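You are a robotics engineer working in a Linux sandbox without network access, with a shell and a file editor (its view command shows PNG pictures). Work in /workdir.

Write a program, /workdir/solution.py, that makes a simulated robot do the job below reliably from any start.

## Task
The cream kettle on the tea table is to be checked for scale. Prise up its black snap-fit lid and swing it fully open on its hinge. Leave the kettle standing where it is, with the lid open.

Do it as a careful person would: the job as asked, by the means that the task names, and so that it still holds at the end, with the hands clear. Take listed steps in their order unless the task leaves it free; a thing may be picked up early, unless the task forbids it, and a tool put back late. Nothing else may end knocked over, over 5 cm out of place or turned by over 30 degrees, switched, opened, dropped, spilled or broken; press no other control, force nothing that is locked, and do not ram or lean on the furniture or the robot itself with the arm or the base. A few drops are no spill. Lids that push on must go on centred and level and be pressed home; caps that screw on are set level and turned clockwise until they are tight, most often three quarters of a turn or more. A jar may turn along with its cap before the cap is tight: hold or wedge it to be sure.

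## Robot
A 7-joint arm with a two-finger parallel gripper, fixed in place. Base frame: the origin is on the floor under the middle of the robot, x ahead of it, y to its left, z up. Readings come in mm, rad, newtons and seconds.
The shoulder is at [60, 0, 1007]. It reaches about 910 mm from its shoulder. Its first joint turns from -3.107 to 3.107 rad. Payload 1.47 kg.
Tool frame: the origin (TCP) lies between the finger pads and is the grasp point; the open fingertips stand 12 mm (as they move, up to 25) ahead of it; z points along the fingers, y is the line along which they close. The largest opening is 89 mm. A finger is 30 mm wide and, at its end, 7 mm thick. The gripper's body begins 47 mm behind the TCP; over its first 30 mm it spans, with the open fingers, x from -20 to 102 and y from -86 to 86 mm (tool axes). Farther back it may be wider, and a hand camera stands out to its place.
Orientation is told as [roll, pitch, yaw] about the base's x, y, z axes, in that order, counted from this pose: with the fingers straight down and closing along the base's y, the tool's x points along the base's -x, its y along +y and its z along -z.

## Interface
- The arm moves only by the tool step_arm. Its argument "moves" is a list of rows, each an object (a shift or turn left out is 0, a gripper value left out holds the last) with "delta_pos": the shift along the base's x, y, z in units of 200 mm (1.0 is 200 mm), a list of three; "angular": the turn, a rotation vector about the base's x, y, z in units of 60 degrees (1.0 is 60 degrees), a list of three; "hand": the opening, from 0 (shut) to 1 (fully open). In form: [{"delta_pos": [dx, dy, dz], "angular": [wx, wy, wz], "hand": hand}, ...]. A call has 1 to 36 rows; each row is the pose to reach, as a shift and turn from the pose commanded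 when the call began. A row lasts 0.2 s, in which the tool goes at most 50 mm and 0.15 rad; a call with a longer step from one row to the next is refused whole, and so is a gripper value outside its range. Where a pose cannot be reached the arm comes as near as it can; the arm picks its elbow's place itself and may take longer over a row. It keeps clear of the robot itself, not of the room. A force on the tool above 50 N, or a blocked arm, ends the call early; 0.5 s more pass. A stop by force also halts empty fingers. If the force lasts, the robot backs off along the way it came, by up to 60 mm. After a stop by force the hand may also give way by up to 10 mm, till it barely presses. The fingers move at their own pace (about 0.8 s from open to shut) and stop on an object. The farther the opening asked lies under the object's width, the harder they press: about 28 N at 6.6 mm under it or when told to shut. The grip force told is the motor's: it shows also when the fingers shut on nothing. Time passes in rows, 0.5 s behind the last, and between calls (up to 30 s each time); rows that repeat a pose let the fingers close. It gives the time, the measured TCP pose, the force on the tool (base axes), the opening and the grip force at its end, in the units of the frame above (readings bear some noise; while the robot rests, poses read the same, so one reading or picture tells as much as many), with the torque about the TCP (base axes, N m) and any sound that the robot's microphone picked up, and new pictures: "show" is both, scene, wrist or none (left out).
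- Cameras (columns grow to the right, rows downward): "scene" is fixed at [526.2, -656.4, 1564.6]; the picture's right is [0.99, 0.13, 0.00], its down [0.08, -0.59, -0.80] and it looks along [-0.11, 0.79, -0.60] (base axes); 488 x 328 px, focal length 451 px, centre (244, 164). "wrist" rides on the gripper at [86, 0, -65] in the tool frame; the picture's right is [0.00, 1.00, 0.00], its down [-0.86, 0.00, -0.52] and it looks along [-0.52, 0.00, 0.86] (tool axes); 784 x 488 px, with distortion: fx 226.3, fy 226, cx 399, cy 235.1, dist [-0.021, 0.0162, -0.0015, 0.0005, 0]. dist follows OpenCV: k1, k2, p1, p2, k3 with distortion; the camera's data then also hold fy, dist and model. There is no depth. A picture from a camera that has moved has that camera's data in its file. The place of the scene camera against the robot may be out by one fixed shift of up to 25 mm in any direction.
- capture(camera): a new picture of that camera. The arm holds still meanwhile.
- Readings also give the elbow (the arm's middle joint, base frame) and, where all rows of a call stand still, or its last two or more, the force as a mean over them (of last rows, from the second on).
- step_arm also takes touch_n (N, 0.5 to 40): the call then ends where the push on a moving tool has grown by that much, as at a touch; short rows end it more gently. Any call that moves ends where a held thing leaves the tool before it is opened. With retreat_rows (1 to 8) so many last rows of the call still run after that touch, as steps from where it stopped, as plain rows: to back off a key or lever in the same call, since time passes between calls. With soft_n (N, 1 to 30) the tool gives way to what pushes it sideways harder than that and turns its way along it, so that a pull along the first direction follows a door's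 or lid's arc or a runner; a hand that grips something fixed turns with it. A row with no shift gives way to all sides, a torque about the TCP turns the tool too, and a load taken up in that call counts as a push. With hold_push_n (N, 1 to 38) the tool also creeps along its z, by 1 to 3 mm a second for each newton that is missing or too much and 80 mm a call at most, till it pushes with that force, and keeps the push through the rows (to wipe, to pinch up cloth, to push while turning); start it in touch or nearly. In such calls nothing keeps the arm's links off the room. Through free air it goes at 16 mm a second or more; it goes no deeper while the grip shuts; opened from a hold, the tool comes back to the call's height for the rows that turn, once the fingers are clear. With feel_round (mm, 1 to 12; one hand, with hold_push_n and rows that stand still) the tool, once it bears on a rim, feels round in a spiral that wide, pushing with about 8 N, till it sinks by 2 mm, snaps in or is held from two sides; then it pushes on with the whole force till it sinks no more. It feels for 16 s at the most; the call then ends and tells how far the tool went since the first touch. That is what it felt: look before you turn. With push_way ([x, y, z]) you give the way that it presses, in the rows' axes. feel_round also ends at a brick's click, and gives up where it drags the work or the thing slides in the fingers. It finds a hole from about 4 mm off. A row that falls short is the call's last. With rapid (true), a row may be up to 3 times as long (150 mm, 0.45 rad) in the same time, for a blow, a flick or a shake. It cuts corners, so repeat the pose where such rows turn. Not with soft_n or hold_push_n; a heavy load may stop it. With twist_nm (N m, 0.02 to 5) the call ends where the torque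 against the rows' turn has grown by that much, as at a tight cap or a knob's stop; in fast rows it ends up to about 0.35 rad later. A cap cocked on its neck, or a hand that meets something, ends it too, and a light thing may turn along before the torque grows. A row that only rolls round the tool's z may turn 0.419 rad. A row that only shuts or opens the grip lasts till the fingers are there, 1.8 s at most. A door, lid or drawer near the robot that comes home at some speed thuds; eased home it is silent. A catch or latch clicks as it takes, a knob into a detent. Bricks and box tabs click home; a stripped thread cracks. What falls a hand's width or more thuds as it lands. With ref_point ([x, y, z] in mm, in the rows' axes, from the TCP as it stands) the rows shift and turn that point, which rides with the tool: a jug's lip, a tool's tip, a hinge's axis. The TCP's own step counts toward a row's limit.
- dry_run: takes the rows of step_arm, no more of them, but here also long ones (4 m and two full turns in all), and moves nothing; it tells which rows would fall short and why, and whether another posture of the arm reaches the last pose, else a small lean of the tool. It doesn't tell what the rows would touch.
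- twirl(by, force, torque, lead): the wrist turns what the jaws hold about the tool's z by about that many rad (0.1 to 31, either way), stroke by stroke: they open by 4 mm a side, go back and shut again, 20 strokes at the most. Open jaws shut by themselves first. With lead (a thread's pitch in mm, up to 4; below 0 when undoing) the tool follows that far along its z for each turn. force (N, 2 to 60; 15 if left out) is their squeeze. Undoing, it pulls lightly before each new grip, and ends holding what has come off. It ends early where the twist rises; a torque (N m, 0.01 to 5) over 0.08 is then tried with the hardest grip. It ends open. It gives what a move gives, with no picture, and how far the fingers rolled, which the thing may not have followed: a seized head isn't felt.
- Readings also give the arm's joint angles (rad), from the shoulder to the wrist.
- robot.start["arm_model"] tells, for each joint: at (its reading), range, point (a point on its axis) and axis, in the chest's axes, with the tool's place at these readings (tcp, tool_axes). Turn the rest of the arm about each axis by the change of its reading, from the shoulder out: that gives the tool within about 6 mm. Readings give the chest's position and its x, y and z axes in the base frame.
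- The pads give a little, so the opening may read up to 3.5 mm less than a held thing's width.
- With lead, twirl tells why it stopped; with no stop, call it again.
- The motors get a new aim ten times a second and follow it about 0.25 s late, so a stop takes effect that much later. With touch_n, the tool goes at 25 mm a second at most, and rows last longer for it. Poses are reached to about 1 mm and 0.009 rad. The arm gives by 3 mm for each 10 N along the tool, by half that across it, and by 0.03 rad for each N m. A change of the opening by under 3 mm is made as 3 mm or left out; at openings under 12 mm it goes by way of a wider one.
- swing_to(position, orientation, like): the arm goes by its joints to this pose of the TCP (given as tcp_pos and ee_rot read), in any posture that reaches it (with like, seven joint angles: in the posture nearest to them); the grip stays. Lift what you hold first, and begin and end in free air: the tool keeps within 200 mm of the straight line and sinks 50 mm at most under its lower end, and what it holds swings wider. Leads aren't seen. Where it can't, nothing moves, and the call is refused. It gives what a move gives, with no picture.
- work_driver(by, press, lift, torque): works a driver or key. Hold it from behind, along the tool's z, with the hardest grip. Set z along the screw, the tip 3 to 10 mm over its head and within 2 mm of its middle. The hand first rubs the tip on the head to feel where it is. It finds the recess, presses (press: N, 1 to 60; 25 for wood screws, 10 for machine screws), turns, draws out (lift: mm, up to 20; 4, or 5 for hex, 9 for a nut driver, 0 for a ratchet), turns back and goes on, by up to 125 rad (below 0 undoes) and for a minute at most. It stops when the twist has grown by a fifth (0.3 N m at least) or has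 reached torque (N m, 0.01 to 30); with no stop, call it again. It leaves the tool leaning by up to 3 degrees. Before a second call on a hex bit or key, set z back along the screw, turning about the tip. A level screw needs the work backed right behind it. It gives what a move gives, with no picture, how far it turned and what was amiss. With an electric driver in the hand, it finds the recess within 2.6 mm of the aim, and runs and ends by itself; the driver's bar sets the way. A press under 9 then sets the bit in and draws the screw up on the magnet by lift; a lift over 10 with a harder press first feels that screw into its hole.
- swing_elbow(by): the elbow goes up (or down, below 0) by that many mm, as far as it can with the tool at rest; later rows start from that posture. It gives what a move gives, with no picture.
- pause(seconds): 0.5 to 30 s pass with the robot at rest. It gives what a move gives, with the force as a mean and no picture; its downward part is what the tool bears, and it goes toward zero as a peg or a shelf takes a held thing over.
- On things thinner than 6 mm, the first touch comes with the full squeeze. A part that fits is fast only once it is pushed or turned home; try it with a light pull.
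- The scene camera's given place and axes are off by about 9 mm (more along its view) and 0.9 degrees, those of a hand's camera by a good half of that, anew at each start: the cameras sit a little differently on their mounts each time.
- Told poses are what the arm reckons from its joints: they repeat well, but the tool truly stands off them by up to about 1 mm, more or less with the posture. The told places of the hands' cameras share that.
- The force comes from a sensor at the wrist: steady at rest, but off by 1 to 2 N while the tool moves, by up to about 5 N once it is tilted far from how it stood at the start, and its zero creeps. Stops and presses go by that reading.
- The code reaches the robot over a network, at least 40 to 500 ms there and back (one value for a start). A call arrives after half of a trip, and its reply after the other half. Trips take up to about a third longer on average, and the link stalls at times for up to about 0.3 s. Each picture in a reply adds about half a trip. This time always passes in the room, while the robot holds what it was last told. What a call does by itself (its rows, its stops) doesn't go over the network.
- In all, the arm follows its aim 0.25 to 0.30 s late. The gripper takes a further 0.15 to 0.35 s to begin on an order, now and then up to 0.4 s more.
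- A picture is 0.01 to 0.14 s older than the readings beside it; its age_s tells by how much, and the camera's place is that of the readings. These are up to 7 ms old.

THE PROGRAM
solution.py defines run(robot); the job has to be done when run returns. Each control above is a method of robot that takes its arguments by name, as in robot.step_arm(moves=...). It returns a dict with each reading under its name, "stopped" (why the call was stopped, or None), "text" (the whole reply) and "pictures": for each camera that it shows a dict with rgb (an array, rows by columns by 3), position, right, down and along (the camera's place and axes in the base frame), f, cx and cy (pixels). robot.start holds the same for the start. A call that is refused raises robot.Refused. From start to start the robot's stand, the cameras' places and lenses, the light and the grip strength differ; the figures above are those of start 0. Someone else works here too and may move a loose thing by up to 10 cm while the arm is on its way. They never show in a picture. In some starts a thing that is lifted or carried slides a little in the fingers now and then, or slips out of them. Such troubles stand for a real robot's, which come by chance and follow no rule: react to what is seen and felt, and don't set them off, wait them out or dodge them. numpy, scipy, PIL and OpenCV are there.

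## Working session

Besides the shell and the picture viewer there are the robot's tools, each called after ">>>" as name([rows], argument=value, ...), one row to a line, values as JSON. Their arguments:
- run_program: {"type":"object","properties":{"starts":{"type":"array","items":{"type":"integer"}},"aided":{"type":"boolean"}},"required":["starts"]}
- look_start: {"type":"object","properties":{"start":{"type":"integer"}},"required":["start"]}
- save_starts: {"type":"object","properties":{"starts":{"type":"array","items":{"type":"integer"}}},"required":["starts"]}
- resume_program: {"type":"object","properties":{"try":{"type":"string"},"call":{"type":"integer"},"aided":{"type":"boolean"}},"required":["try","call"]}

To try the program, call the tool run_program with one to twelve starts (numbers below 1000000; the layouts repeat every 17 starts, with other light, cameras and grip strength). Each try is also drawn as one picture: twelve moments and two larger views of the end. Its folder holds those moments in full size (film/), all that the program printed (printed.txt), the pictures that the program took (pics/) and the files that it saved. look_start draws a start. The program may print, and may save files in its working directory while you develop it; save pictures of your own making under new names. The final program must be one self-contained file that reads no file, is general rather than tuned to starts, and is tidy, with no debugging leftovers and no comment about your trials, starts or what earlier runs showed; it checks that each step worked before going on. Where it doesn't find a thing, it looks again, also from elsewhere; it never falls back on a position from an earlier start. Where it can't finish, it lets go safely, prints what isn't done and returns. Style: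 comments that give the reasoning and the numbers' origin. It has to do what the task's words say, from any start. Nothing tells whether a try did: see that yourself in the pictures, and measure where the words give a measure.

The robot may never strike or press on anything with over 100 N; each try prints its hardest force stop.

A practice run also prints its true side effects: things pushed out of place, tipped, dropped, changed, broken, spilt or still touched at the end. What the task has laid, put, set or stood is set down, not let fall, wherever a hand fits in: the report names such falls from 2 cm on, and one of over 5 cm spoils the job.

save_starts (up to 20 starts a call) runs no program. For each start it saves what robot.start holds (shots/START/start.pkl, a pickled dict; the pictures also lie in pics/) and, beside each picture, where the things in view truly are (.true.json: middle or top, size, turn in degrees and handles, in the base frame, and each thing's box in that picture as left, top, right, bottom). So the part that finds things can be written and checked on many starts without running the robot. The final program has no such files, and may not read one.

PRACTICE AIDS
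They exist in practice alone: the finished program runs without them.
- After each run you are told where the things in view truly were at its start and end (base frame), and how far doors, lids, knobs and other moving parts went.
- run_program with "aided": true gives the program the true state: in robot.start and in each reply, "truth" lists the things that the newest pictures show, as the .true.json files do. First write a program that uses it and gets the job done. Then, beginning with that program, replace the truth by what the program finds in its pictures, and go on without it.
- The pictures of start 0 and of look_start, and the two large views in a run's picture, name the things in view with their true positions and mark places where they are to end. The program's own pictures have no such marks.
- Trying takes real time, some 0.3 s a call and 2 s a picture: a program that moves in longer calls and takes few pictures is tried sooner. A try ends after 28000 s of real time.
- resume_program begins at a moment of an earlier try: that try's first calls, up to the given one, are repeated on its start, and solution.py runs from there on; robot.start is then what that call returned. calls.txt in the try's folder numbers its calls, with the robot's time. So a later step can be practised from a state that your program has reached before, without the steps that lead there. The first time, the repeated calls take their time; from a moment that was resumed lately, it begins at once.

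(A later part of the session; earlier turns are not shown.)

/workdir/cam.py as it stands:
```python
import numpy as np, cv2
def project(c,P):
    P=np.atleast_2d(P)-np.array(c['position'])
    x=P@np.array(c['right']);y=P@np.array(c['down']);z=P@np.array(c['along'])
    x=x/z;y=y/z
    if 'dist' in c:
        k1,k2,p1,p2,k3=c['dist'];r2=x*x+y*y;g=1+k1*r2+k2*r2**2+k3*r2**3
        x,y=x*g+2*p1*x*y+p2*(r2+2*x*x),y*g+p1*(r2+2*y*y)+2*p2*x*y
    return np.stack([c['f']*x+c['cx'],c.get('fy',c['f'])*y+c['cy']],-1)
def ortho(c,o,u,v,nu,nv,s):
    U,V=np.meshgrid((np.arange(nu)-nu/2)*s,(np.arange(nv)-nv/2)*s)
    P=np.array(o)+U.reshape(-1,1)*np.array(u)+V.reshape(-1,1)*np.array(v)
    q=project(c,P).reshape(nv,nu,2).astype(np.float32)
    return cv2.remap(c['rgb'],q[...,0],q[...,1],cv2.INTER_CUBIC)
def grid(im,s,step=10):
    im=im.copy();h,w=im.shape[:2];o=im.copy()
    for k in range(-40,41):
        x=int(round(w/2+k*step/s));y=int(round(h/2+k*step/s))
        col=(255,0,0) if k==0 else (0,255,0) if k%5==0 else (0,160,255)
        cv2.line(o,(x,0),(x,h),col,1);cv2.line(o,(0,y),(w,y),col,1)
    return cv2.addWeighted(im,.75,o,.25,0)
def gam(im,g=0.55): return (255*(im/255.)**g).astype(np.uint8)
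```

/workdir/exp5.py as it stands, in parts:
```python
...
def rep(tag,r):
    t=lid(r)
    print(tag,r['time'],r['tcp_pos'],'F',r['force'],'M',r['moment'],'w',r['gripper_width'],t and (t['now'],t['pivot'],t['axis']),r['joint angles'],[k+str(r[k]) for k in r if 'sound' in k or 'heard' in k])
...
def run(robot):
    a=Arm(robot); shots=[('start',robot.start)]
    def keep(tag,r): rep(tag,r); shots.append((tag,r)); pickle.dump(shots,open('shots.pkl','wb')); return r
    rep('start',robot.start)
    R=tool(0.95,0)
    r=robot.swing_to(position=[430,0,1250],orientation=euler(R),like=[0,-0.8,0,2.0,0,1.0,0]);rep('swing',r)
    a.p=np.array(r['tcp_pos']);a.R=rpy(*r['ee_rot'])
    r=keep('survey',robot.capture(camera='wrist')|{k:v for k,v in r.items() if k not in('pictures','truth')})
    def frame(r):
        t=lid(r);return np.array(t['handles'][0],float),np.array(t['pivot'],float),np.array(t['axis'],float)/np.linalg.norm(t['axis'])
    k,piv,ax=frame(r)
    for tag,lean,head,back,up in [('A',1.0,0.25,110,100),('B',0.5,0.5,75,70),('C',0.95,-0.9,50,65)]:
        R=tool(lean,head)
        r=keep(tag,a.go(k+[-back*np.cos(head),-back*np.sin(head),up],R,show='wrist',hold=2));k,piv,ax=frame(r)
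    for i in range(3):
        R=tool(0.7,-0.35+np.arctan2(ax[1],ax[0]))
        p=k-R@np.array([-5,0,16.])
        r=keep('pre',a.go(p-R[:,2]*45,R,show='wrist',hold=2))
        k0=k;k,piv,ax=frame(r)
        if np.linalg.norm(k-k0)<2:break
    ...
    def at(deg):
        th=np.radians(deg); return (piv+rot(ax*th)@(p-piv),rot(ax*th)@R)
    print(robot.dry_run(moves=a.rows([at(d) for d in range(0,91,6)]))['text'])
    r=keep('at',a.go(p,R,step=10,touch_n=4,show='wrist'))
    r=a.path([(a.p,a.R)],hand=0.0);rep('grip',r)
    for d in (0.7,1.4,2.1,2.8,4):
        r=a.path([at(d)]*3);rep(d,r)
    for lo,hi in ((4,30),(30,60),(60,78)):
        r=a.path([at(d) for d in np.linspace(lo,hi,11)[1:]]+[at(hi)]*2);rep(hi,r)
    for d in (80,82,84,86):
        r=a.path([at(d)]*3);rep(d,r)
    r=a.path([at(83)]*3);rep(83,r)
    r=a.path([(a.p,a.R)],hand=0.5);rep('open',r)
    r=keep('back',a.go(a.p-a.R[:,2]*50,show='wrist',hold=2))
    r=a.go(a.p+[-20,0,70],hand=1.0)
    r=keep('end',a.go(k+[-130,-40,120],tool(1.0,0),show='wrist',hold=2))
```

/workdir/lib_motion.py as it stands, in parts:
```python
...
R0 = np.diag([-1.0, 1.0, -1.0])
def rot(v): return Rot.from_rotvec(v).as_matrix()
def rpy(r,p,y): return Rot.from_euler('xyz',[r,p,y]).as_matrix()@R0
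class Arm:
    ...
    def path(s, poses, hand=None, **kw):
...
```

View /workdir/v/a.png

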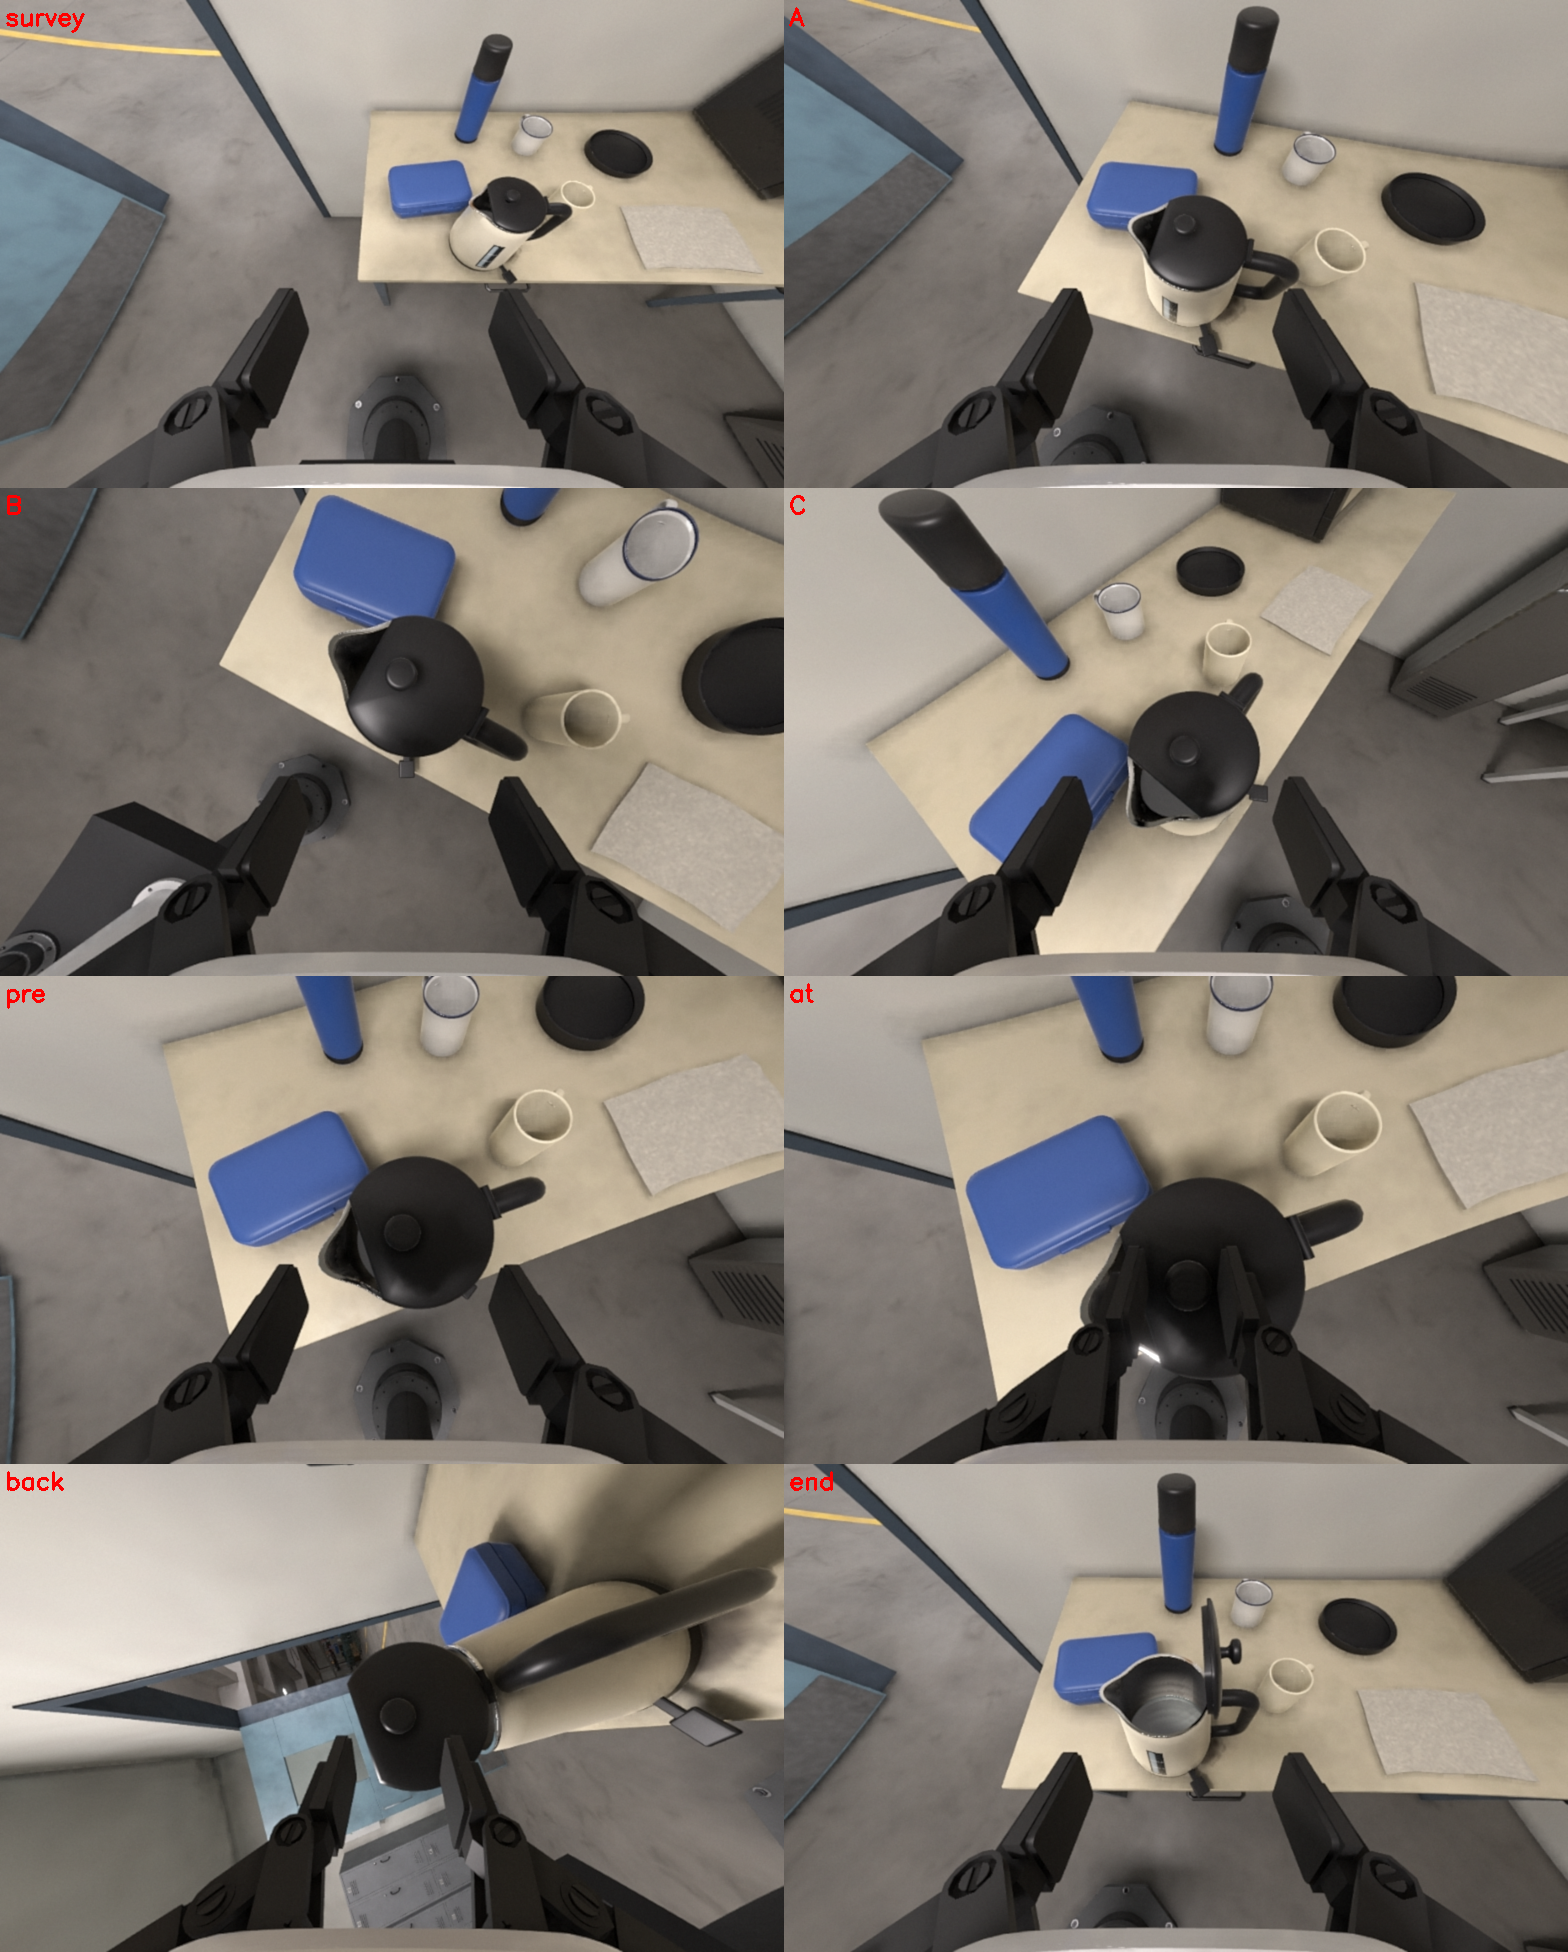

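View /workdir/runs/007_start7/film.png

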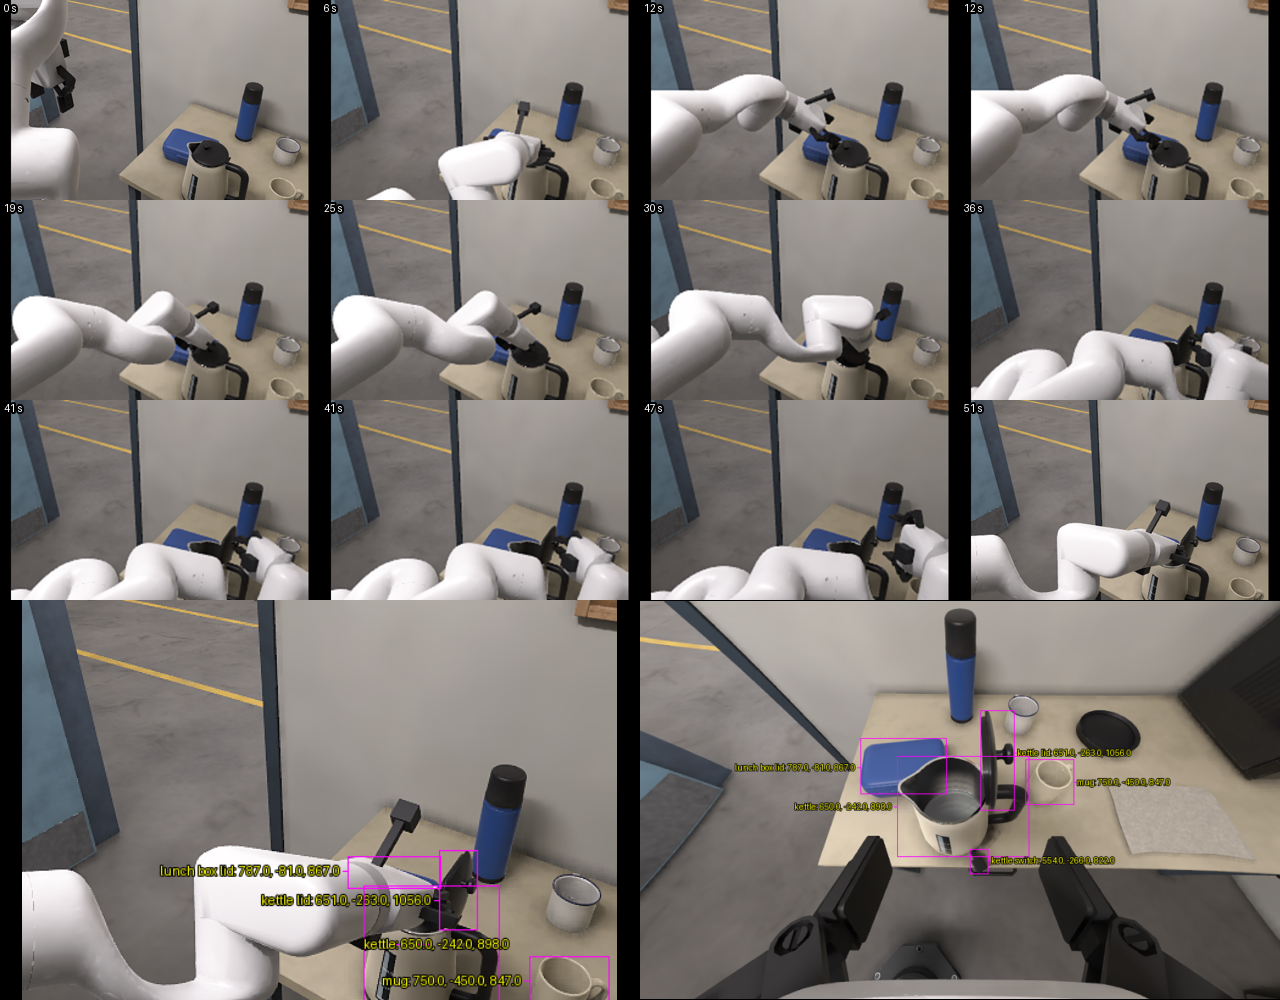

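>>> save_starts(starts=[17,18,19,24,27,44,101,102,103,104,105,106,107,108,109,110,111,112,113,114])

```text
shots/17: start.pkl, pics/000_scene.true.json, pics/000_wrist.true.json
shots/18: start.pkl, pics/000_scene.true.json, pics/000_wrist.true.json
shots/19: start.pkl, pics/000_scene.true.json, pics/000_wrist.true.json
shots/24: start.pkl, pics/000_scene.true.json, pics/000_wrist.true.json
shots/27: start.pkl, pics/000_scene.true.json, pics/000_wrist.true.json
shots/44: start.pkl, pics/000_scene.true.json, pics/000_wrist.true.json
shots/101: start.pkl, pics/000_scene.true.json, pics/000_wrist.true.json
shots/102: start.pkl, pics/000_scene.true.json, pics/000_wrist.true.json
shots/103: start.pkl, pics/000_scene.true.json, pics/000_wrist.true.json
shots/104: start.pkl, pics/000_scene.true.json, pics/000_wrist.true.json
shots/105: start.pkl, pics/000_scene.true.json, pics/000_wrist.true.json
shots/106: start.pkl, pics/000_scene.true.json, pics/000_wrist.true.json
shots/107: start.pkl, pics/000_scene.true.json, pics/000_wrist.true.json
shots/108: start.pkl, pics/000_scene.true.json, pics/000_wrist.true.json
shots/109: start.pkl, pics/000_scene.true.json, pics/000_wrist.true.json
shots/110: start.pkl, pics/000_scene.true.json, pics/000_wrist.true.json
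shots/111: start.pkl, pics/000_scene.true.json, pics/000_wrist.true.json
shots/112: start.pkl, pics/000_scene.true.json, pics/000_wrist.true.json
shots/113: start.pkl, pics/000_scene.true.json, pics/000_wrist.true.json
shots/114: start.pkl, pics/000_scene.true.json, pics/000_wrist.true.json
```

```bash
cd /workdir; python3 -c "
import pickle,json,numpy as np
for i in [0,17,1,18,2,19,7,24,10,27,44]+list(range(101,115)):
    d=pickle.load(open(f'shots/{i}/start.pkl','rb'))
    t=json.load(open(f'shots/{i}/pics/000_wrist.true.json'))['things']
    w=d['pictures']['wrist']
    print(i,i%17,d['tcp_pos'],d['joint angles'],t and t[0]['centre'],w['f'],w['cx'],w['cy'],w['rgb'].mean().round(),w['rgb'].shape)
"
```

```text
0 0 [257.2, -191.5, 1291.8] [-0.559, -0.377, -0.124, 1.414, -0.054, 2.101, 2.44] [651.0, -113.0, 999.0] 226.3 399.0 235.1 112.0 (488, 784, 3)
17 0 [383.8, -160.9, 1253.5] [-0.742, -0.204, 0.22, 1.4, 0.047, 1.941, 2.634] [651.0, -114.0, 999.0] 226.3 399.0 235.1 79.0 (488, 784, 3)
1 1 [386.6, -62.8, 1258.1] [-1.749, -0.639, 0.791, 1.415, 0.527, 2.14, 2.377] [651.0, -213.0, 999.0] 226.3 399.0 235.1 108.0 (488, 784, 3)
18 1 [221.9, -291.1, 1263.2] [-1.063, -0.269, 0.0, 1.433, 0.0, 1.977, 2.079] [650.0, -214.0, 999.0] 226.3 399.0 235.1 100.0 (488, 784, 3)
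2 2 [353.5, -298.7, 1208.2] [-0.197, -0.105, -0.539, 1.435, -0.056, 1.798, 2.396] [601.0, -164.0, 999.0] 226.3 399.0 235.1 104.0 (488, 784, 3)
19 2 [374.5, -115.7, 1261.0] [-1.916, -0.623, 0.805, 1.395, 0.522, 2.142, 2.229] [601.0, -164.0, 999.0] 226.3 399.0 235.1 96.0 (488, 784, 3)
7 7 [318.4, 39.2, 1288.2] [1.44, -0.63, -0.559, 1.429, -0.398, 2.224, -2.417] [650.0, -214.0, 999.0] 226.3 399.0 235.1 122.0 (488, 784, 3)
24 7 [383.6, 78.5, 1259.3] [1.567, -0.515, -0.768, 1.428, -0.4, 2.066, -2.47] [650.0, -214.0, 999.0] 226.3 399.0 235.1 121.0 (488, 784, 3)
10 10 [392.3, -69.5, 1222.7] [-1.977, -0.88, 0.754, 1.546, 0.702, 2.185, 2.157] [650.0, -214.0, 999.0] 226.3 399.0 235.1 99.0 (488, 784, 3)
27 10 [320.4, 8.4, 1269.6] [1.637, -0.82, -0.559, 1.504, -0.546, 2.297, -2.292] [650.0, -214.0, 999.0] 226.3 399.0 235.1 94.0 (488, 784, 3)
44 10 [306.2, -93.8, 1311.5] [-0.628, -0.354, 0.152, 1.314, 0.065, 2.178, 2.693] [650.0, -214.0, 999.0] 226.3 399.0 235.1 98.0 (488, 784, 3)
101 16 [278.9, -156.9, 1280.7] [-0.661, -0.417, 0.023, 1.491, 0.01, 2.068, 2.506] [601.0, -164.0, 999.0] 226.3 399.0 235.1 96.0 (488, 784, 3)
102 0 [386.8, -60.9, 1260.4] [-1.749, -0.637, 0.792, 1.405, 0.529, 2.145, 2.384] [651.0, -113.0, 999.0] 226.3 399.0 235.1 104.0 (488, 784, 3)
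103 1 [257.2, -295.5, 1235.2] [-0.972, -0.255, -0.007, 1.515, -0.002, 1.881, 2.161] [650.0, -214.0, 999.0] 226.3 399.0 235.1 97.0 (488, 784, 3)
104 2 [388.6, -50.7, 1229.5] [-1.749, -0.761, 0.759, 1.553, 0.59, 2.11, 2.323] [601.0, -164.0, 999.0] 226.3 399.0 235.1 92.0 (488, 784, 3)
105 3 [373.2, 110.0, 1269.8] [1.346, -0.367, -0.66, 1.386, -0.248, 2.04, -2.536] [651.0, -114.0, 999.0] 226.3 399.0 235.1 107.0 (488, 784, 3)
106 4 [320.0, 17.8, 1287.1] [-1.651, -0.806, 0.56, 1.396, 0.588, 2.377, 2.347] [651.0, -213.0, 999.0] 226.3 399.0 235.1 106.0 (488, 784, 3)
107 5 [256.5, -192.5, 1312.0] [-0.559, -0.318, -0.133, 1.285, -0.049, 2.171, 2.426] [601.0, -164.0, 999.0] 226.3 399.0 235.1 91.0 (488, 784, 3)
108 6 [305.2, 98.7, 1303.3] [1.232, -0.449, -0.445, 1.356, -0.23, 2.183, -2.447] [651.0, -114.0, 999.0] 226.3 399.0 235.1 113.0 (488, 784, 3)
109 7 [207.8, -243.4, 1279.1] [-1.012, -0.375, -0.007, 1.466, -0.003, 2.053, 2.119] [650.0, -214.0, 999.0] 226.3 399.0 235.1 112.0 (488, 784, 3)
110 8 [202.2, -335.6, 1233.1] [-1.162, -0.23, -0.007, 1.501, -0.002, 1.871, 1.974] [601.0, -164.0, 999.0] 226.3 399.0 235.1 83.0 (488, 784, 3)
111 9 [275.5, 163.5, 1272.5] [0.937, -0.443, -0.161, 1.534, -0.079, 2.046, -2.388] [651.0, -114.0, 999.0] 226.3 399.0 235.1 102.0 (488, 784, 3)
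112 10 [166.0, -274.3, 1291.4] [-0.965, -0.325, -0.15, 1.372, -0.056, 2.087, 2.004] [650.0, -214.0, 999.0] 226.3 399.0 235.1 97.0 (488, 784, 3)
113 11 [320.2, -0.5, 1281.8] [-1.56, -0.759, 0.569, 1.445, 0.52, 2.3, 2.379] [601.0, -163.0, 999.0] 226.3 399.0 235.1 102.0 (488, 784, 3)
114 12 [348.0, 179.5, 1258.9] [1.031, -0.279, -0.34, 1.436, -0.101, 1.967, -2.478] [651.0, -114.0, 999.0] 226.3 399.0 235.1 92.0 (488, 784, 3)
```

```bash
cd /workdir; cat > exp6.py <<'EOF'
Z=np.array([0,0,1.])
def tool(lean,head): return rpy(0,-lean,head)@rot(Z*np.pi)
def euler(R): return [float(x) for x in Rot.from_matrix(R@R0.T).as_euler('xyz')]
def run(robot):
    print(robot.start['joint angles'],robot.start['elbow'])
    try:
        r=robot.swing_elbow(by=200);print(r['time'],r['joint angles'],r['elbow'],r['tcp_pos'],r['stopped'],[k for k in r if k not in robot.start])
    except robot.Refused as e: print('elbow refused',e)
    try:
        r=robot.swing_to(position=[470,0,1250],orientation=euler(tool(0.7,0)),like=[0,-0.5,0,2.0,0,0.9,0]);print(r['time'],r['joint angles'],r['elbow'],r['tcp_pos'],r['stopped'])
    except robot.Refused as e: print('swing refused',e)
EOF
cat lib_motion.py exp6.py > solution.py
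```

```text
(no output)
```

>>> run_program(starts=[10,27,106,104,19,24,112,114])

```text
start 10: the program ran to its end; ended at 6 s after 2 calls; force stops 0; side effects: none; picture: runs/009_start10/film.png
truly, at the start (base frame, mm): kettle lid middle [650.0, -214.0, 999.0], turned to -0.0 degrees (shut 0.0, open 82.0)
truly, at the end (base frame, mm): kettle lid middle [650.0, -214.0, 999.0], turned to -0.0 degrees (shut 0.0, open 82.0)
truly, parts that move: kettle lid turns from 0 (shut) to 82 (open) degrees: -0 at the start, -0 to -0 on the way, -0 at the end
[-1.977, -0.88, 0.754, 1.546, 0.702, 2.185, 2.157] [172.9, 171.1, 1222.8]
2.0 [-0.695, -0.356, 0.34, 1.621, 0.12, 1.855, 2.803] [28.2, 48.9, 1299.1] [392.5, -69.7, 1222.4] None ['out of reach, approached as far as the arm can']
6.1 [0.003, -0.658, 0.0, 2.105, -0.002, 0.993, 0.003] [-77.9, -0.1, 1270.9] [470.2, 1.2, 1250.5] None

start 27: the program ran to its end; ended at 6 s after 2 calls; force stops 0; side effects: none; picture: runs/009_start27/film.png
truly, at the start (base frame, mm): kettle lid middle [650.0, -214.0, 999.0], turned to -0.0 degrees (shut 0.0, open 82.0)
truly, at the end (base frame, mm): kettle lid middle [650.0, -214.0, 999.0], turned to -0.0 degrees (shut 0.0, open 82.0)
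truly, parts that move: kettle lid turns from 0 (shut) to 82 (open) degrees: -0 at the start, -0 to -0 on the way, -0 at the end
[1.637, -0.82, -0.559, 1.504, -0.546, 2.297, -2.292] [99.8, -182.0, 1238.9]
1.7 [0.696, -0.525, -0.34, 1.562, -0.192, 2.07, -2.836] [-8.9, -80.0, 1285.0] [320.4, 8.7, 1269.5] None ['out of reach, approached as far as the arm can']
5.9 [-0.012, -0.656, 0.009, 2.103, 0.007, 0.997, -0.002] [-77.1, 1.9, 1271.0] [469.9, -0.3, 1250.5] None

start 106: the program ran to its end; ended at 6 s after 2 calls; force stops 0; side effects: none; picture: runs/009_start106/film.png
truly, at the start (base frame, mm): kettle lid middle [651.0, -213.0, 999.0], turned to -0.0 degrees (shut 0.0, open 82.0)
truly, at the end (base frame, mm): kettle lid middle [651.0, -213.0, 999.0], turned to -0.0 degrees (shut 0.0, open 82.0)
truly, parts that move: kettle lid turns from 0 (shut) to 82 (open) degrees: -0 at the start, -0 to -0 on the way, -0 at the end
[-1.651, -0.806, 0.56, 1.396, 0.588, 2.377, 2.347] [101.8, 178.0, 1242.1]
1.7 [-0.712, -0.497, 0.396, 1.464, 0.22, 2.131, 2.901] [-0.9, 79.1, 1287.9] [320.3, 17.6, 1286.7] None ['out of reach, approached as far as the arm can']
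5.7 [0.019, -0.661, -0.012, 2.11, -0.014, 0.988, 0.009] [-78.0, -3.1, 1270.9] [469.9, -0.1, 1250.3] None

start 104: the program ran to its end; ended at 6 s after 2 calls; force stops 0; side effects: none; picture: runs/009_start104/film.png
truly, at the start (base frame, mm): kettle lid middle [601.0, -164.0, 999.0], turned to -0.0 degrees (shut 0.0, open 82.0); kettle middle [600.0, -192.0, 898.0], turned -90.0 degrees
truly, at the end (base frame, mm): kettle lid middle [601.0, -164.0, 999.0], turned to -0.0 degrees (shut 0.0, open 82.0); kettle middle [600.0, -192.0, 898.0], turned -90.0 degrees
truly, parts that move: kettle lid turns from 0 (shut) to 82 (open) degrees: -0 at the start, -0 to -0 on the way, -0 at the end
[-1.749, -0.761, 0.759, 1.553, 0.59, 2.11, 2.323] [127.2, 165.1, 1244.8]
2.1 [-0.335, -0.342, 0.124, 1.609, 0.045, 1.873, 2.937] [16.0, 22.0, 1301.0] [388.1, -51.2, 1229.0] None ['out of reach, approached as far as the arm can']
6.3 [0.002, -0.658, -0.002, 2.105, 0.0, 0.993, 0.002] [-77.9, -0.1, 1271.1] [469.9, 0.4, 1250.5] None

start 19: the program ran to its end; ended at 6 s after 2 calls; force stops 0; side effects: none; picture: runs/009_start19/film.png
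truly, at the start (base frame, mm): kettle lid middle [601.0, -164.0, 999.0], turned to -0.0 degrees (shut 0.0, open 82.0)
truly, at the end (base frame, mm): kettle lid middle [601.0, -164.0, 999.0], turned to -0.0 degrees (shut 0.0, open 82.0); kettle middle [600.0, -192.0, 898.0], turned -90.0 degrees
truly, parts that move: kettle lid turns from 0 (shut) to 82 (open) degrees: -0 at the start, -0 to -0 on the way, -0 at the end
[-1.916, -0.623, 0.805, 1.395, 0.522, 2.142, 2.229] [143.9, 120.1, 1266.0]
1.8 [-0.895, -0.297, 0.382, 1.44, 0.117, 1.974, 2.662] [50.9, 43.0, 1301.0] [375.0, -116.5, 1260.4] None ['out of reach, approached as far as the arm can']
5.6 [0.01, -0.656, -0.009, 2.101, -0.002, 1.0, 0.002] [-76.9, -2.0, 1271.0] [469.8, -0.1, 1250.2] None

start 24: the program ran to its end; ended at 5 s after 2 calls; force stops 0; side effects: none; picture: runs/009_start24/film.png
truly, at the start (base frame, mm): kettle lid middle [650.0, -214.0, 999.0], turned to -0.0 degrees (shut 0.0, open 82.0)
truly, at the end (base frame, mm): kettle lid middle [650.0, -214.0, 999.0], turned to -0.0 degrees (shut 0.0, open 82.0)
truly, parts that move: kettle lid turns from 0 (shut) to 82 (open) degrees: -0 at the start, -0 to -0 on the way, -0 at the end
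[1.567, -0.515, -0.768, 1.428, -0.4, 2.066, -2.47] [96.3, -111.9, 1281.0]
1.3 [1.178, -0.377, -0.618, 1.443, -0.237, 2.0, -2.646] [62.2, -75.0, 1294.9] [383.7, 78.6, 1259.1] None ['out of reach, approached as far as the arm can']
5.3 [0.016, -0.66, -0.007, 2.11, -0.012, 0.988, 0.009] [-78.0, -2.0, 1270.9] [470.0, 0.5, 1249.8] None

start 112: the program ran to its end; ended at 4 s after 2 calls; force stops 0; side effects: none; picture: runs/009_start112/film.png
truly, at the start (base frame, mm): kettle lid middle [650.0, -214.0, 999.0], turned to -0.0 degrees (shut 0.0, open 82.0)
truly, at the end (base frame, mm): kettle lid middle [650.0, -214.0, 999.0], turned to -0.0 degrees (shut 0.0, open 82.0)
truly, parts that move: kettle lid turns from 0 (shut) to 82 (open) degrees: -0 at the start, -0 to -0 on the way, -0 at the end
[-0.965, -0.325, -0.15, 1.372, -0.056, 2.087, 2.004] [29.1, 32.0, 1300.8]
0.9 [-0.965, -0.325, -0.15, 1.372, -0.056, 2.087, 2.004] [29.1, 32.0, 1300.8] [166.1, -274.2, 1291.4] None ['out of reach, approached as far as the arm can']
4.0 [0.009, -0.656, -0.002, 2.103, -0.01, 0.995, 0.01] [-76.9, -1.0, 1270.9] [470.3, 0.6, 1250.7] None

start 114: the program ran to its end; ended at 5 s after 2 calls; force stops 0; side effects: none; picture: runs/009_start114/film.png
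truly, at the start (base frame, mm): kettle lid middle [651.0, -114.0, 999.0], turned to -0.0 degrees (shut 0.0, open 82.0)
truly, at the end (base frame, mm): kettle lid middle [651.0, -114.0, 999.0], turned to -0.0 degrees (shut 0.0, open 82.0); kettle middle [650.0, -142.0, 898.0], turned -90.0 degrees
truly, parts that move: kettle lid turns from 0 (shut) to 82 (open) degrees: -0 at the start, -0 to -0 on the way, -0 at the end
[1.031, -0.279, -0.34, 1.436, -0.101, 1.967, -2.478] [58.1, -37.7, 1302.1]
1.1 [1.031, -0.279, -0.34, 1.436, -0.101, 1.967, -2.478] [58.1, -37.7, 1302.1] [347.9, 179.6, 1258.9] None ['out of reach, approached as far as the arm can']
4.9 [0.012, -0.658, -0.009, 2.107, -0.009, 0.991, 0.007] [-78.0, -1.9, 1271.1] [470.2, -0.1, 1250.1] None
```

```bash
cd /workdir; python3 - <<'EOF'
s=open('exp5.py').read()
s=s.replace("""    R=tool(0.95,0)
    r=robot.swing_to(position=[430,0,1250],orientation=euler(R),like=[0,-0.8,0,2.0,0,1.0,0]);rep('swing',r)
""","""    R=tool(0.7,0); robot.swing_elbow(by=200)
    r=robot.swing_to(position=[470,0,1250],orientation=euler(R),like=[0,-0.6,0,2.1,0,1.0,0]);rep('swing',r)
""")
s=s.replace("[('A',1.0,0.25,110,100),('B',0.5,0.5,75,70),('C',0.95,-0.9,50,65)]","[('A',1.0,0.0,110,100),('B',0.55,0.45,75,70),('C',0.8,-0.9,60,70)]")
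s=s.replace("""    for d in (80,82,84,86):
        r=a.path([at(d)]*3);rep(d,r)
    r=a.path([at(83)]*3);rep(83,r)
""","""    for d in (80,82,84):
        r=a.path([at(d)]*3);rep(d,r)
""")
s=s.replace("""    r=a.path([(a.p,a.R)],hand=0.5);rep('open',r)""","""    r=a.path([(a.p,a.R)],hand=0.5);rep('open',r)
    import sys; sys.stdout.flush()""")
s=s.replace("def run(robot):","def job(robot):")
s+='''
def run(robot):
    import io,contextlib
    with open('log.txt','w') as f, contextlib.redirect_stdout(f):
        job(robot)
'''
open('exp5.py','w').write(s)
EOF
cat lib_motion.py exp5.py > solution.py
```

```text
(no output)
```

>>> run_program(starts=[3,4,5,6,8,9,10,11,12,13,14,16], aided=true)

```text
start 3: the program ran to its end; ended at 50 s after 26 calls; force stops 0; side effects: none; picture: runs/010_start3/film.png
truly, at the start (base frame, mm): kettle lid middle [651.0, -114.0, 999.0], turned to -0.0 degrees (shut 0.0, open 82.0)
truly, at the end (base frame, mm): kettle lid middle [651.0, -164.0, 1056.0], turned to 82.0 degrees (shut 0.0, open 82.0); kettle middle [650.0, -142.0, 898.0], turned -90.0 degrees; kettle switch middle [554.0, -166.0, 822.0], turned to 0.0 degrees (shut 0.0, open 14.0); lunch box lid middle [787.0, 19.0, 867.0], turned to -0.0 degrees (shut 0.0, open 105.0); mug middle [750.0, -350.0, 847.0], turned -60.0 degrees
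truly, parts that move: kettle lid turns from 0 (shut) to 82 (open) degrees: -0 at the start, -0 to 82 on the way, 82 at the end; kettle switch turns from 0 (shut) to 14 (open) degrees: -0 at the start, -0 to -0 on the way, 0 at the end; lunch box lid turns from 0 (shut) to 105 (open) degrees: -0 at the start, -0 to -0 on the way, -0 at the end

start 4: the program ran to its end; ended at 50 s after 26 calls; force stops 0; side effects: none; picture: runs/010_start4/film.png
truly, at the start (base frame, mm): kettle lid middle [650.0, -214.0, 999.0], turned to -0.0 degrees (shut 0.0, open 82.0)
truly, at the end (base frame, mm): kettle lid middle [651.0, -263.0, 1056.0], turned to 82.0 degrees (shut 0.0, open 82.0); kettle middle [651.0, -241.0, 898.0], turned -90.0 degrees; kettle switch middle [554.0, -265.0, 822.0], turned to 0.0 degrees (shut 0.0, open 14.0); lunch box lid middle [787.0, -81.0, 867.0], turned to -0.0 degrees (shut 0.0, open 105.0); mug middle [750.0, -450.0, 847.0], turned -60.0 degrees
truly, parts that move: kettle lid turns from 0 (shut) to 82 (open) degrees: -0 at the start, -0 to 82 on the way, 82 at the end; kettle switch turns from 0 (shut) to 14 (open) degrees: -0 at the start, -0 to -0 on the way, 0 at the end; lunch box lid turns from 0 (shut) to 105 (open) degrees: -0 at the start, -0 to -0 on the way, -0 at the end

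start 5: the program ran to its end; ended at 46 s after 26 calls; force stops 0; side effects: none; picture: runs/010_start5/film.png
truly, at the start (base frame, mm): kettle lid middle [601.0, -164.0, 999.0], turned to -0.0 degrees (shut 0.0, open 82.0)
truly, at the end (base frame, mm): kettle lid middle [601.0, -214.0, 1056.0], turned to 81.8 degrees (shut 0.0, open 82.0); kettle middle [600.0, -193.0, 898.0], turned -89.0 degrees; kettle switch middle [503.0, -218.0, 822.0], turned to 0.0 degrees (shut 0.0, open 14.0); lunch box lid middle [737.0, -31.0, 867.0], turned to -0.0 degrees (shut 0.0, open 105.0); mug middle [700.0, -400.0, 847.0], turned -60.0 degrees
truly, parts that move: kettle lid turns from 0 (shut) to 82 (open) degrees: -0 at the start, -0 to 82 on the way, 81.8 at the end; kettle switch turns from 0 (shut) to 14 (open) degrees: -0 at the start, -0 to -0 on the way, 0 at the end; lunch box lid turns from 0 (shut) to 105 (open) degrees: -0 at the start, -0 to -0 on the way, -0 at the end

start 6: the program ran to its end; ended at 50 s after 26 calls; force stops 0; side effects: none; picture: runs/010_start6/film.png
truly, at the start (base frame, mm): kettle lid middle [651.0, -114.0, 999.0], turned to -0.0 degrees (shut 0.0, open 82.0)
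truly, at the end (base frame, mm): kettle lid middle [651.0, -165.0, 1056.0], turned to 81.9 degrees (shut 0.0, open 82.0); kettle middle [651.0, -143.0, 898.0], turned -92.0 degrees; kettle switch middle [554.0, -164.0, 822.0], turned to 0.0 degrees (shut 0.0, open 14.0); lunch box lid middle [787.0, 19.0, 867.0], turned to -0.0 degrees (shut 0.0, open 105.0); mug middle [750.0, -350.0, 847.0], turned -60.0 degrees
truly, parts that move: kettle lid turns from 0 (shut) to 82 (open) degrees: -0 at the start, -0 to 82 on the way, 81.9 at the end; kettle switch turns from 0 (shut) to 14 (open) degrees: -0 at the start, -0 to -0 on the way, 0 at the end; lunch box lid turns from 0 (shut) to 105 (open) degrees: -0 at the start, -0 to -0 on the way, -0 at the end

start 8: the program ran to its end; ended at 58 s after 26 calls; force stops 0; side effects: none; picture: runs/010_start8/film.png
truly, at the start (base frame, mm): kettle lid middle [601.0, -164.0, 999.0], turned to -0.0 degrees (shut 0.0, open 82.0)
truly, at the end (base frame, mm): kettle lid middle [601.0, -215.0, 1056.0], turned to 82.0 degrees (shut 0.0, open 82.0); kettle middle [601.0, -193.0, 898.0], turned -91.0 degrees; kettle switch middle [504.0, -215.0, 822.0], turned to 0.0 degrees (shut 0.0, open 14.0); lunch box lid middle [737.0, -31.0, 867.0], turned to -0.0 degrees (shut 0.0, open 105.0); mug middle [700.0, -400.0, 847.0], turned -60.0 degrees
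truly, parts that move: kettle lid turns from 0 (shut) to 82 (open) degrees: -0 at the start, -0 to 82 on the way, 82 at the end; kettle switch turns from 0 (shut) to 14 (open) degrees: -0 at the start, -0 to -0 on the way, 0 at the end; lunch box lid turns from 0 (shut) to 105 (open) degrees: -0 at the start, -0 to -0 on the way, -0 at the end

start 9: the program ran to its end; ended at 48 s after 26 calls; force stops 0; side effects: none; picture: runs/010_start9/film.png
truly, at the start (base frame, mm): kettle lid middle [651.0, -114.0, 999.0], turned to -0.0 degrees (shut 0.0, open 82.0)
truly, at the end (base frame, mm): kettle lid middle [651.0, -164.0, 1056.0], turned to 82.0 degrees (shut 0.0, open 82.0); kettle middle [650.0, -142.0, 898.0], turned -90.0 degrees; kettle switch middle [554.0, -167.0, 822.0], turned to 0.0 degrees (shut 0.0, open 14.0); lunch box lid middle [787.0, 19.0, 867.0], turned to -0.0 degrees (shut 0.0, open 105.0); mug middle [750.0, -350.0, 847.0], turned -60.0 degrees
truly, parts that move: kettle lid turns from 0 (shut) to 82 (open) degrees: -0 at the start, -0 to 82 on the way, 82 at the end; kettle switch turns from 0 (shut) to 14 (open) degrees: -0 at the start, -0 to -0 on the way, 0 at the end; lunch box lid turns from 0 (shut) to 105 (open) degrees: -0 at the start, -0 to -0 on the way, -0 at the end

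start 10: the program ran to its end; ended at 54 s after 26 calls; force stops 0; side effects: none; picture: runs/010_start10/film.png
truly, at the start (base frame, mm): kettle lid middle [650.0, -214.0, 999.0], turned to -0.0 degrees (shut 0.0, open 82.0)
truly, at the end (base frame, mm): kettle lid middle [651.0, -264.0, 1056.0], turned to 81.9 degrees (shut 0.0, open 82.0); kettle middle [651.0, -242.0, 898.0], turned -92.0 degrees; kettle switch middle [554.0, -263.0, 822.0], turned to 0.0 degrees (shut 0.0, open 14.0); lunch box lid middle [787.0, -81.0, 867.0], turned to -0.0 degrees (shut 0.0, open 105.0); mug middle [750.0, -450.0, 847.0], turned -60.0 degrees
truly, parts that move: kettle lid turns from 0 (shut) to 82 (open) degrees: -0 at the start, -0 to 82 on the way, 81.9 at the end; kettle switch turns from 0 (shut) to 14 (open) degrees: -0 at the start, -0 to -0 on the way, 0 at the end; lunch box lid turns from 0 (shut) to 105 (open) degrees: -0 at the start, -0 to -0 on the way, -0 at the end

start 11: the program ran to its end; ended at 51 s after 26 calls; force stops 0; side effects: none; picture: runs/010_start11/film.png
truly, at the start (base frame, mm): kettle lid middle [601.0, -164.0, 999.0], turned to -0.0 degrees (shut 0.0, open 82.0)
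truly, at the end (base frame, mm): kettle lid middle [601.0, -213.0, 1056.0], turned to 81.9 degrees (shut 0.0, open 82.0); kettle middle [601.0, -192.0, 898.0], turned -90.0 degrees; kettle switch middle [504.0, -215.0, 822.0], turned to 0.0 degrees (shut 0.0, open 14.0); lunch box lid middle [737.0, -31.0, 867.0], turned to -0.0 degrees (shut 0.0, open 105.0); mug middle [700.0, -400.0, 847.0], turned -60.0 degrees
truly, parts that move: kettle lid turns from 0 (shut) to 82 (open) degrees: -0 at the start, -0 to 82 on the way, 81.9 at the end; kettle switch turns from 0 (shut) to 14 (open) degrees: -0 at the start, -0 to -0 on the way, 0 at the end; lunch box lid turns from 0 (shut) to 105 (open) degrees: -0 at the start, -0 to -0 on the way, -0 at the end; tea table left drawer slides from 0 (shut) to 336 (open) mm: 0 at the start, 0 to 0 on the way, 0 at the end

start 12: the program ran to its end; ended at 49 s after 26 calls; force stops 0; side effects: none; picture: runs/010_start12/film.png
truly, at the start (base frame, mm): kettle lid middle [651.0, -114.0, 999.0], turned to -0.0 degrees (shut 0.0, open 82.0)
truly, at the end (base frame, mm): kettle lid middle [651.0, -164.0, 1056.0], turned to 81.9 degrees (shut 0.0, open 82.0); kettle middle [651.0, -142.0, 898.0], turned -90.0 degrees; kettle switch middle [554.0, -166.0, 822.0], turned to 0.0 degrees (shut 0.0, open 14.0); lunch box lid middle [787.0, 19.0, 867.0], turned to -0.0 degrees (shut 0.0, open 105.0); mug middle [750.0, -350.0, 847.0], turned -60.0 degrees
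truly, parts that move: kettle lid turns from 0 (shut) to 82 (open) degrees: -0 at the start, -0 to 82 on the way, 81.9 at the end; kettle switch turns from 0 (shut) to 14 (open) degrees: -0 at the start, -0 to -0 on the way, 0 at the end; lunch box lid turns from 0 (shut) to 105 (open) degrees: -0 at the start, -0 to -0 on the way, -0 at the end; tea table left drawer slides from 0 (shut) to 336 (open) mm: 0 at the start, 0 to 0 on the way, 0 at the end

start 13: the program ran to its end; ended at 59 s after 26 calls; force stops 0; side effects: none; picture: runs/010_start13/film.png
truly, at the start (base frame, mm): kettle lid middle [651.0, -213.0, 999.0], turned to -0.0 degrees (shut 0.0, open 82.0)
truly, at the end (base frame, mm): kettle lid middle [651.0, -265.0, 1056.0], turned to 82.0 degrees (shut 0.0, open 82.0); kettle middle [650.0, -243.0, 898.0], turned -89.0 degrees; kettle switch middle [554.0, -268.0, 822.0], turned to 0.0 degrees (shut 0.0, open 14.0); lunch box lid middle [787.0, -80.0, 867.0], turned to -0.0 degrees (shut 0.0, open 105.0); mug middle [750.0, -450.0, 847.0], turned -60.0 degrees
truly, parts that move: kettle lid turns from 0 (shut) to 82 (open) degrees: -0 at the start, -0 to 82 on the way, 82 at the end; kettle switch turns from 0 (shut) to 14 (open) degrees: -0 at the start, -0 to -0 on the way, 0 at the end; lunch box lid turns from 0 (shut) to 105 (open) degrees: -0 at the start, -0 to -0 on the way, -0 at the end

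start 14: the program ran to its end; ended at 54 s after 26 calls; force stops 0; side effects: none; picture: runs/010_start14/film.png
truly, at the start (base frame, mm): kettle lid middle [601.0, -164.0, 999.0], turned to -0.0 degrees (shut 0.0, open 82.0)
truly, at the end (base frame, mm): kettle lid middle [601.0, -213.0, 1056.0], turned to 82.0 degrees (shut 0.0, open 82.0); kettle middle [600.0, -192.0, 898.0], turned -90.0 degrees; kettle switch middle [504.0, -215.0, 822.0], turned to 0.0 degrees (shut 0.0, open 14.0); lunch box lid middle [737.0, -31.0, 867.0], turned to -0.0 degrees (shut 0.0, open 105.0); mug middle [700.0, -400.0, 847.0], turned -60.0 degrees
truly, parts that move: kettle lid turns from 0 (shut) to 82 (open) degrees: -0 at the start, -0 to 82 on the way, 82 at the end; kettle switch turns from 0 (shut) to 14 (open) degrees: -0 at the start, -0 to -0 on the way, 0 at the end; lunch box lid turns from 0 (shut) to 105 (open) degrees: -0 at the start, -0 to -0 on the way, -0 at the end

start 16: the program ran to its end; ended at 52 s after 26 calls; force stops 0; side effects: none; picture: runs/010_start16/film.png
truly, at the start (base frame, mm): kettle lid middle [601.0, -164.0, 999.0], turned to -0.0 degrees (shut 0.0, open 82.0); kettle switch middle [503.0, -216.0, 822.0], turned to -0.0 degrees (shut 0.0, open 14.0); kettle middle [600.0, -192.0, 898.0], turned -90.0 degrees
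truly, at the end (base frame, mm): kettle lid middle [600.0, -216.0, 1056.0], turned to 82.0 degrees (shut 0.0, open 82.0); kettle middle [599.0, -194.0, 898.0], turned -89.0 degrees; kettle switch middle [503.0, -219.0, 822.0], turned to 0.0 degrees (shut 0.0, open 14.0); lunch box lid middle [737.0, -31.0, 867.0], turned to -0.0 degrees (shut 0.0, open 105.0); mug middle [700.0, -400.0, 847.0], turned -60.0 degrees
truly, parts that move: kettle lid turns from 0 (shut) to 82 (open) degrees: -0 at the start, -0 to 82 on the way, 82 at the end; kettle switch turns from 0 (shut) to 14 (open) degrees: -0 at the start, -0 to -0 on the way, 0 at the end; lunch box lid turns from 0 (shut) to 105 (open) degrees: -0 at the start, -0 to -0 on the way, -0 at the end
```

```bash
cd /workdir; cat > data.py <<'EOF'
import pickle,glob,numpy as np
def load(pat='runs/010_start*'):
    D={}
    for d in sorted(glob.glob(pat)):
        try: S=pickle.load(open(d+'/shots.pkl','rb'))
        except Exception: continue
        D[int(d.split('start')[1])]=dict(S)
    return D
def lid(r):
    t=[x for x in r.get('truth',[]) if x['name']=='kettle lid']
    return t[0] if t else None
EOF
python3 -c "
from cam import *;from data import *
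D=load();I=[]
for n,S in D.items():
    row=[]
    for tag in ('survey','A','B','C','pre','end'):
        r=S[tag];k=np.array(lid(S['pre'])['handles'][0])
        im=ortho(r['pictures']['wrist'],k+[0,-30,-24],[0,1,0],[1,0,0],320,220,0.85)
        cv2.putText(im,f'{n}{tag}',(3,15),0,0.5,(255,0,0),1);row.append(im)
    I.append(np.hstack(row))
cv2.imwrite('v/a.png',np.vstack(I[:8])[...,::-1])
"
```

```text
(no output)
```

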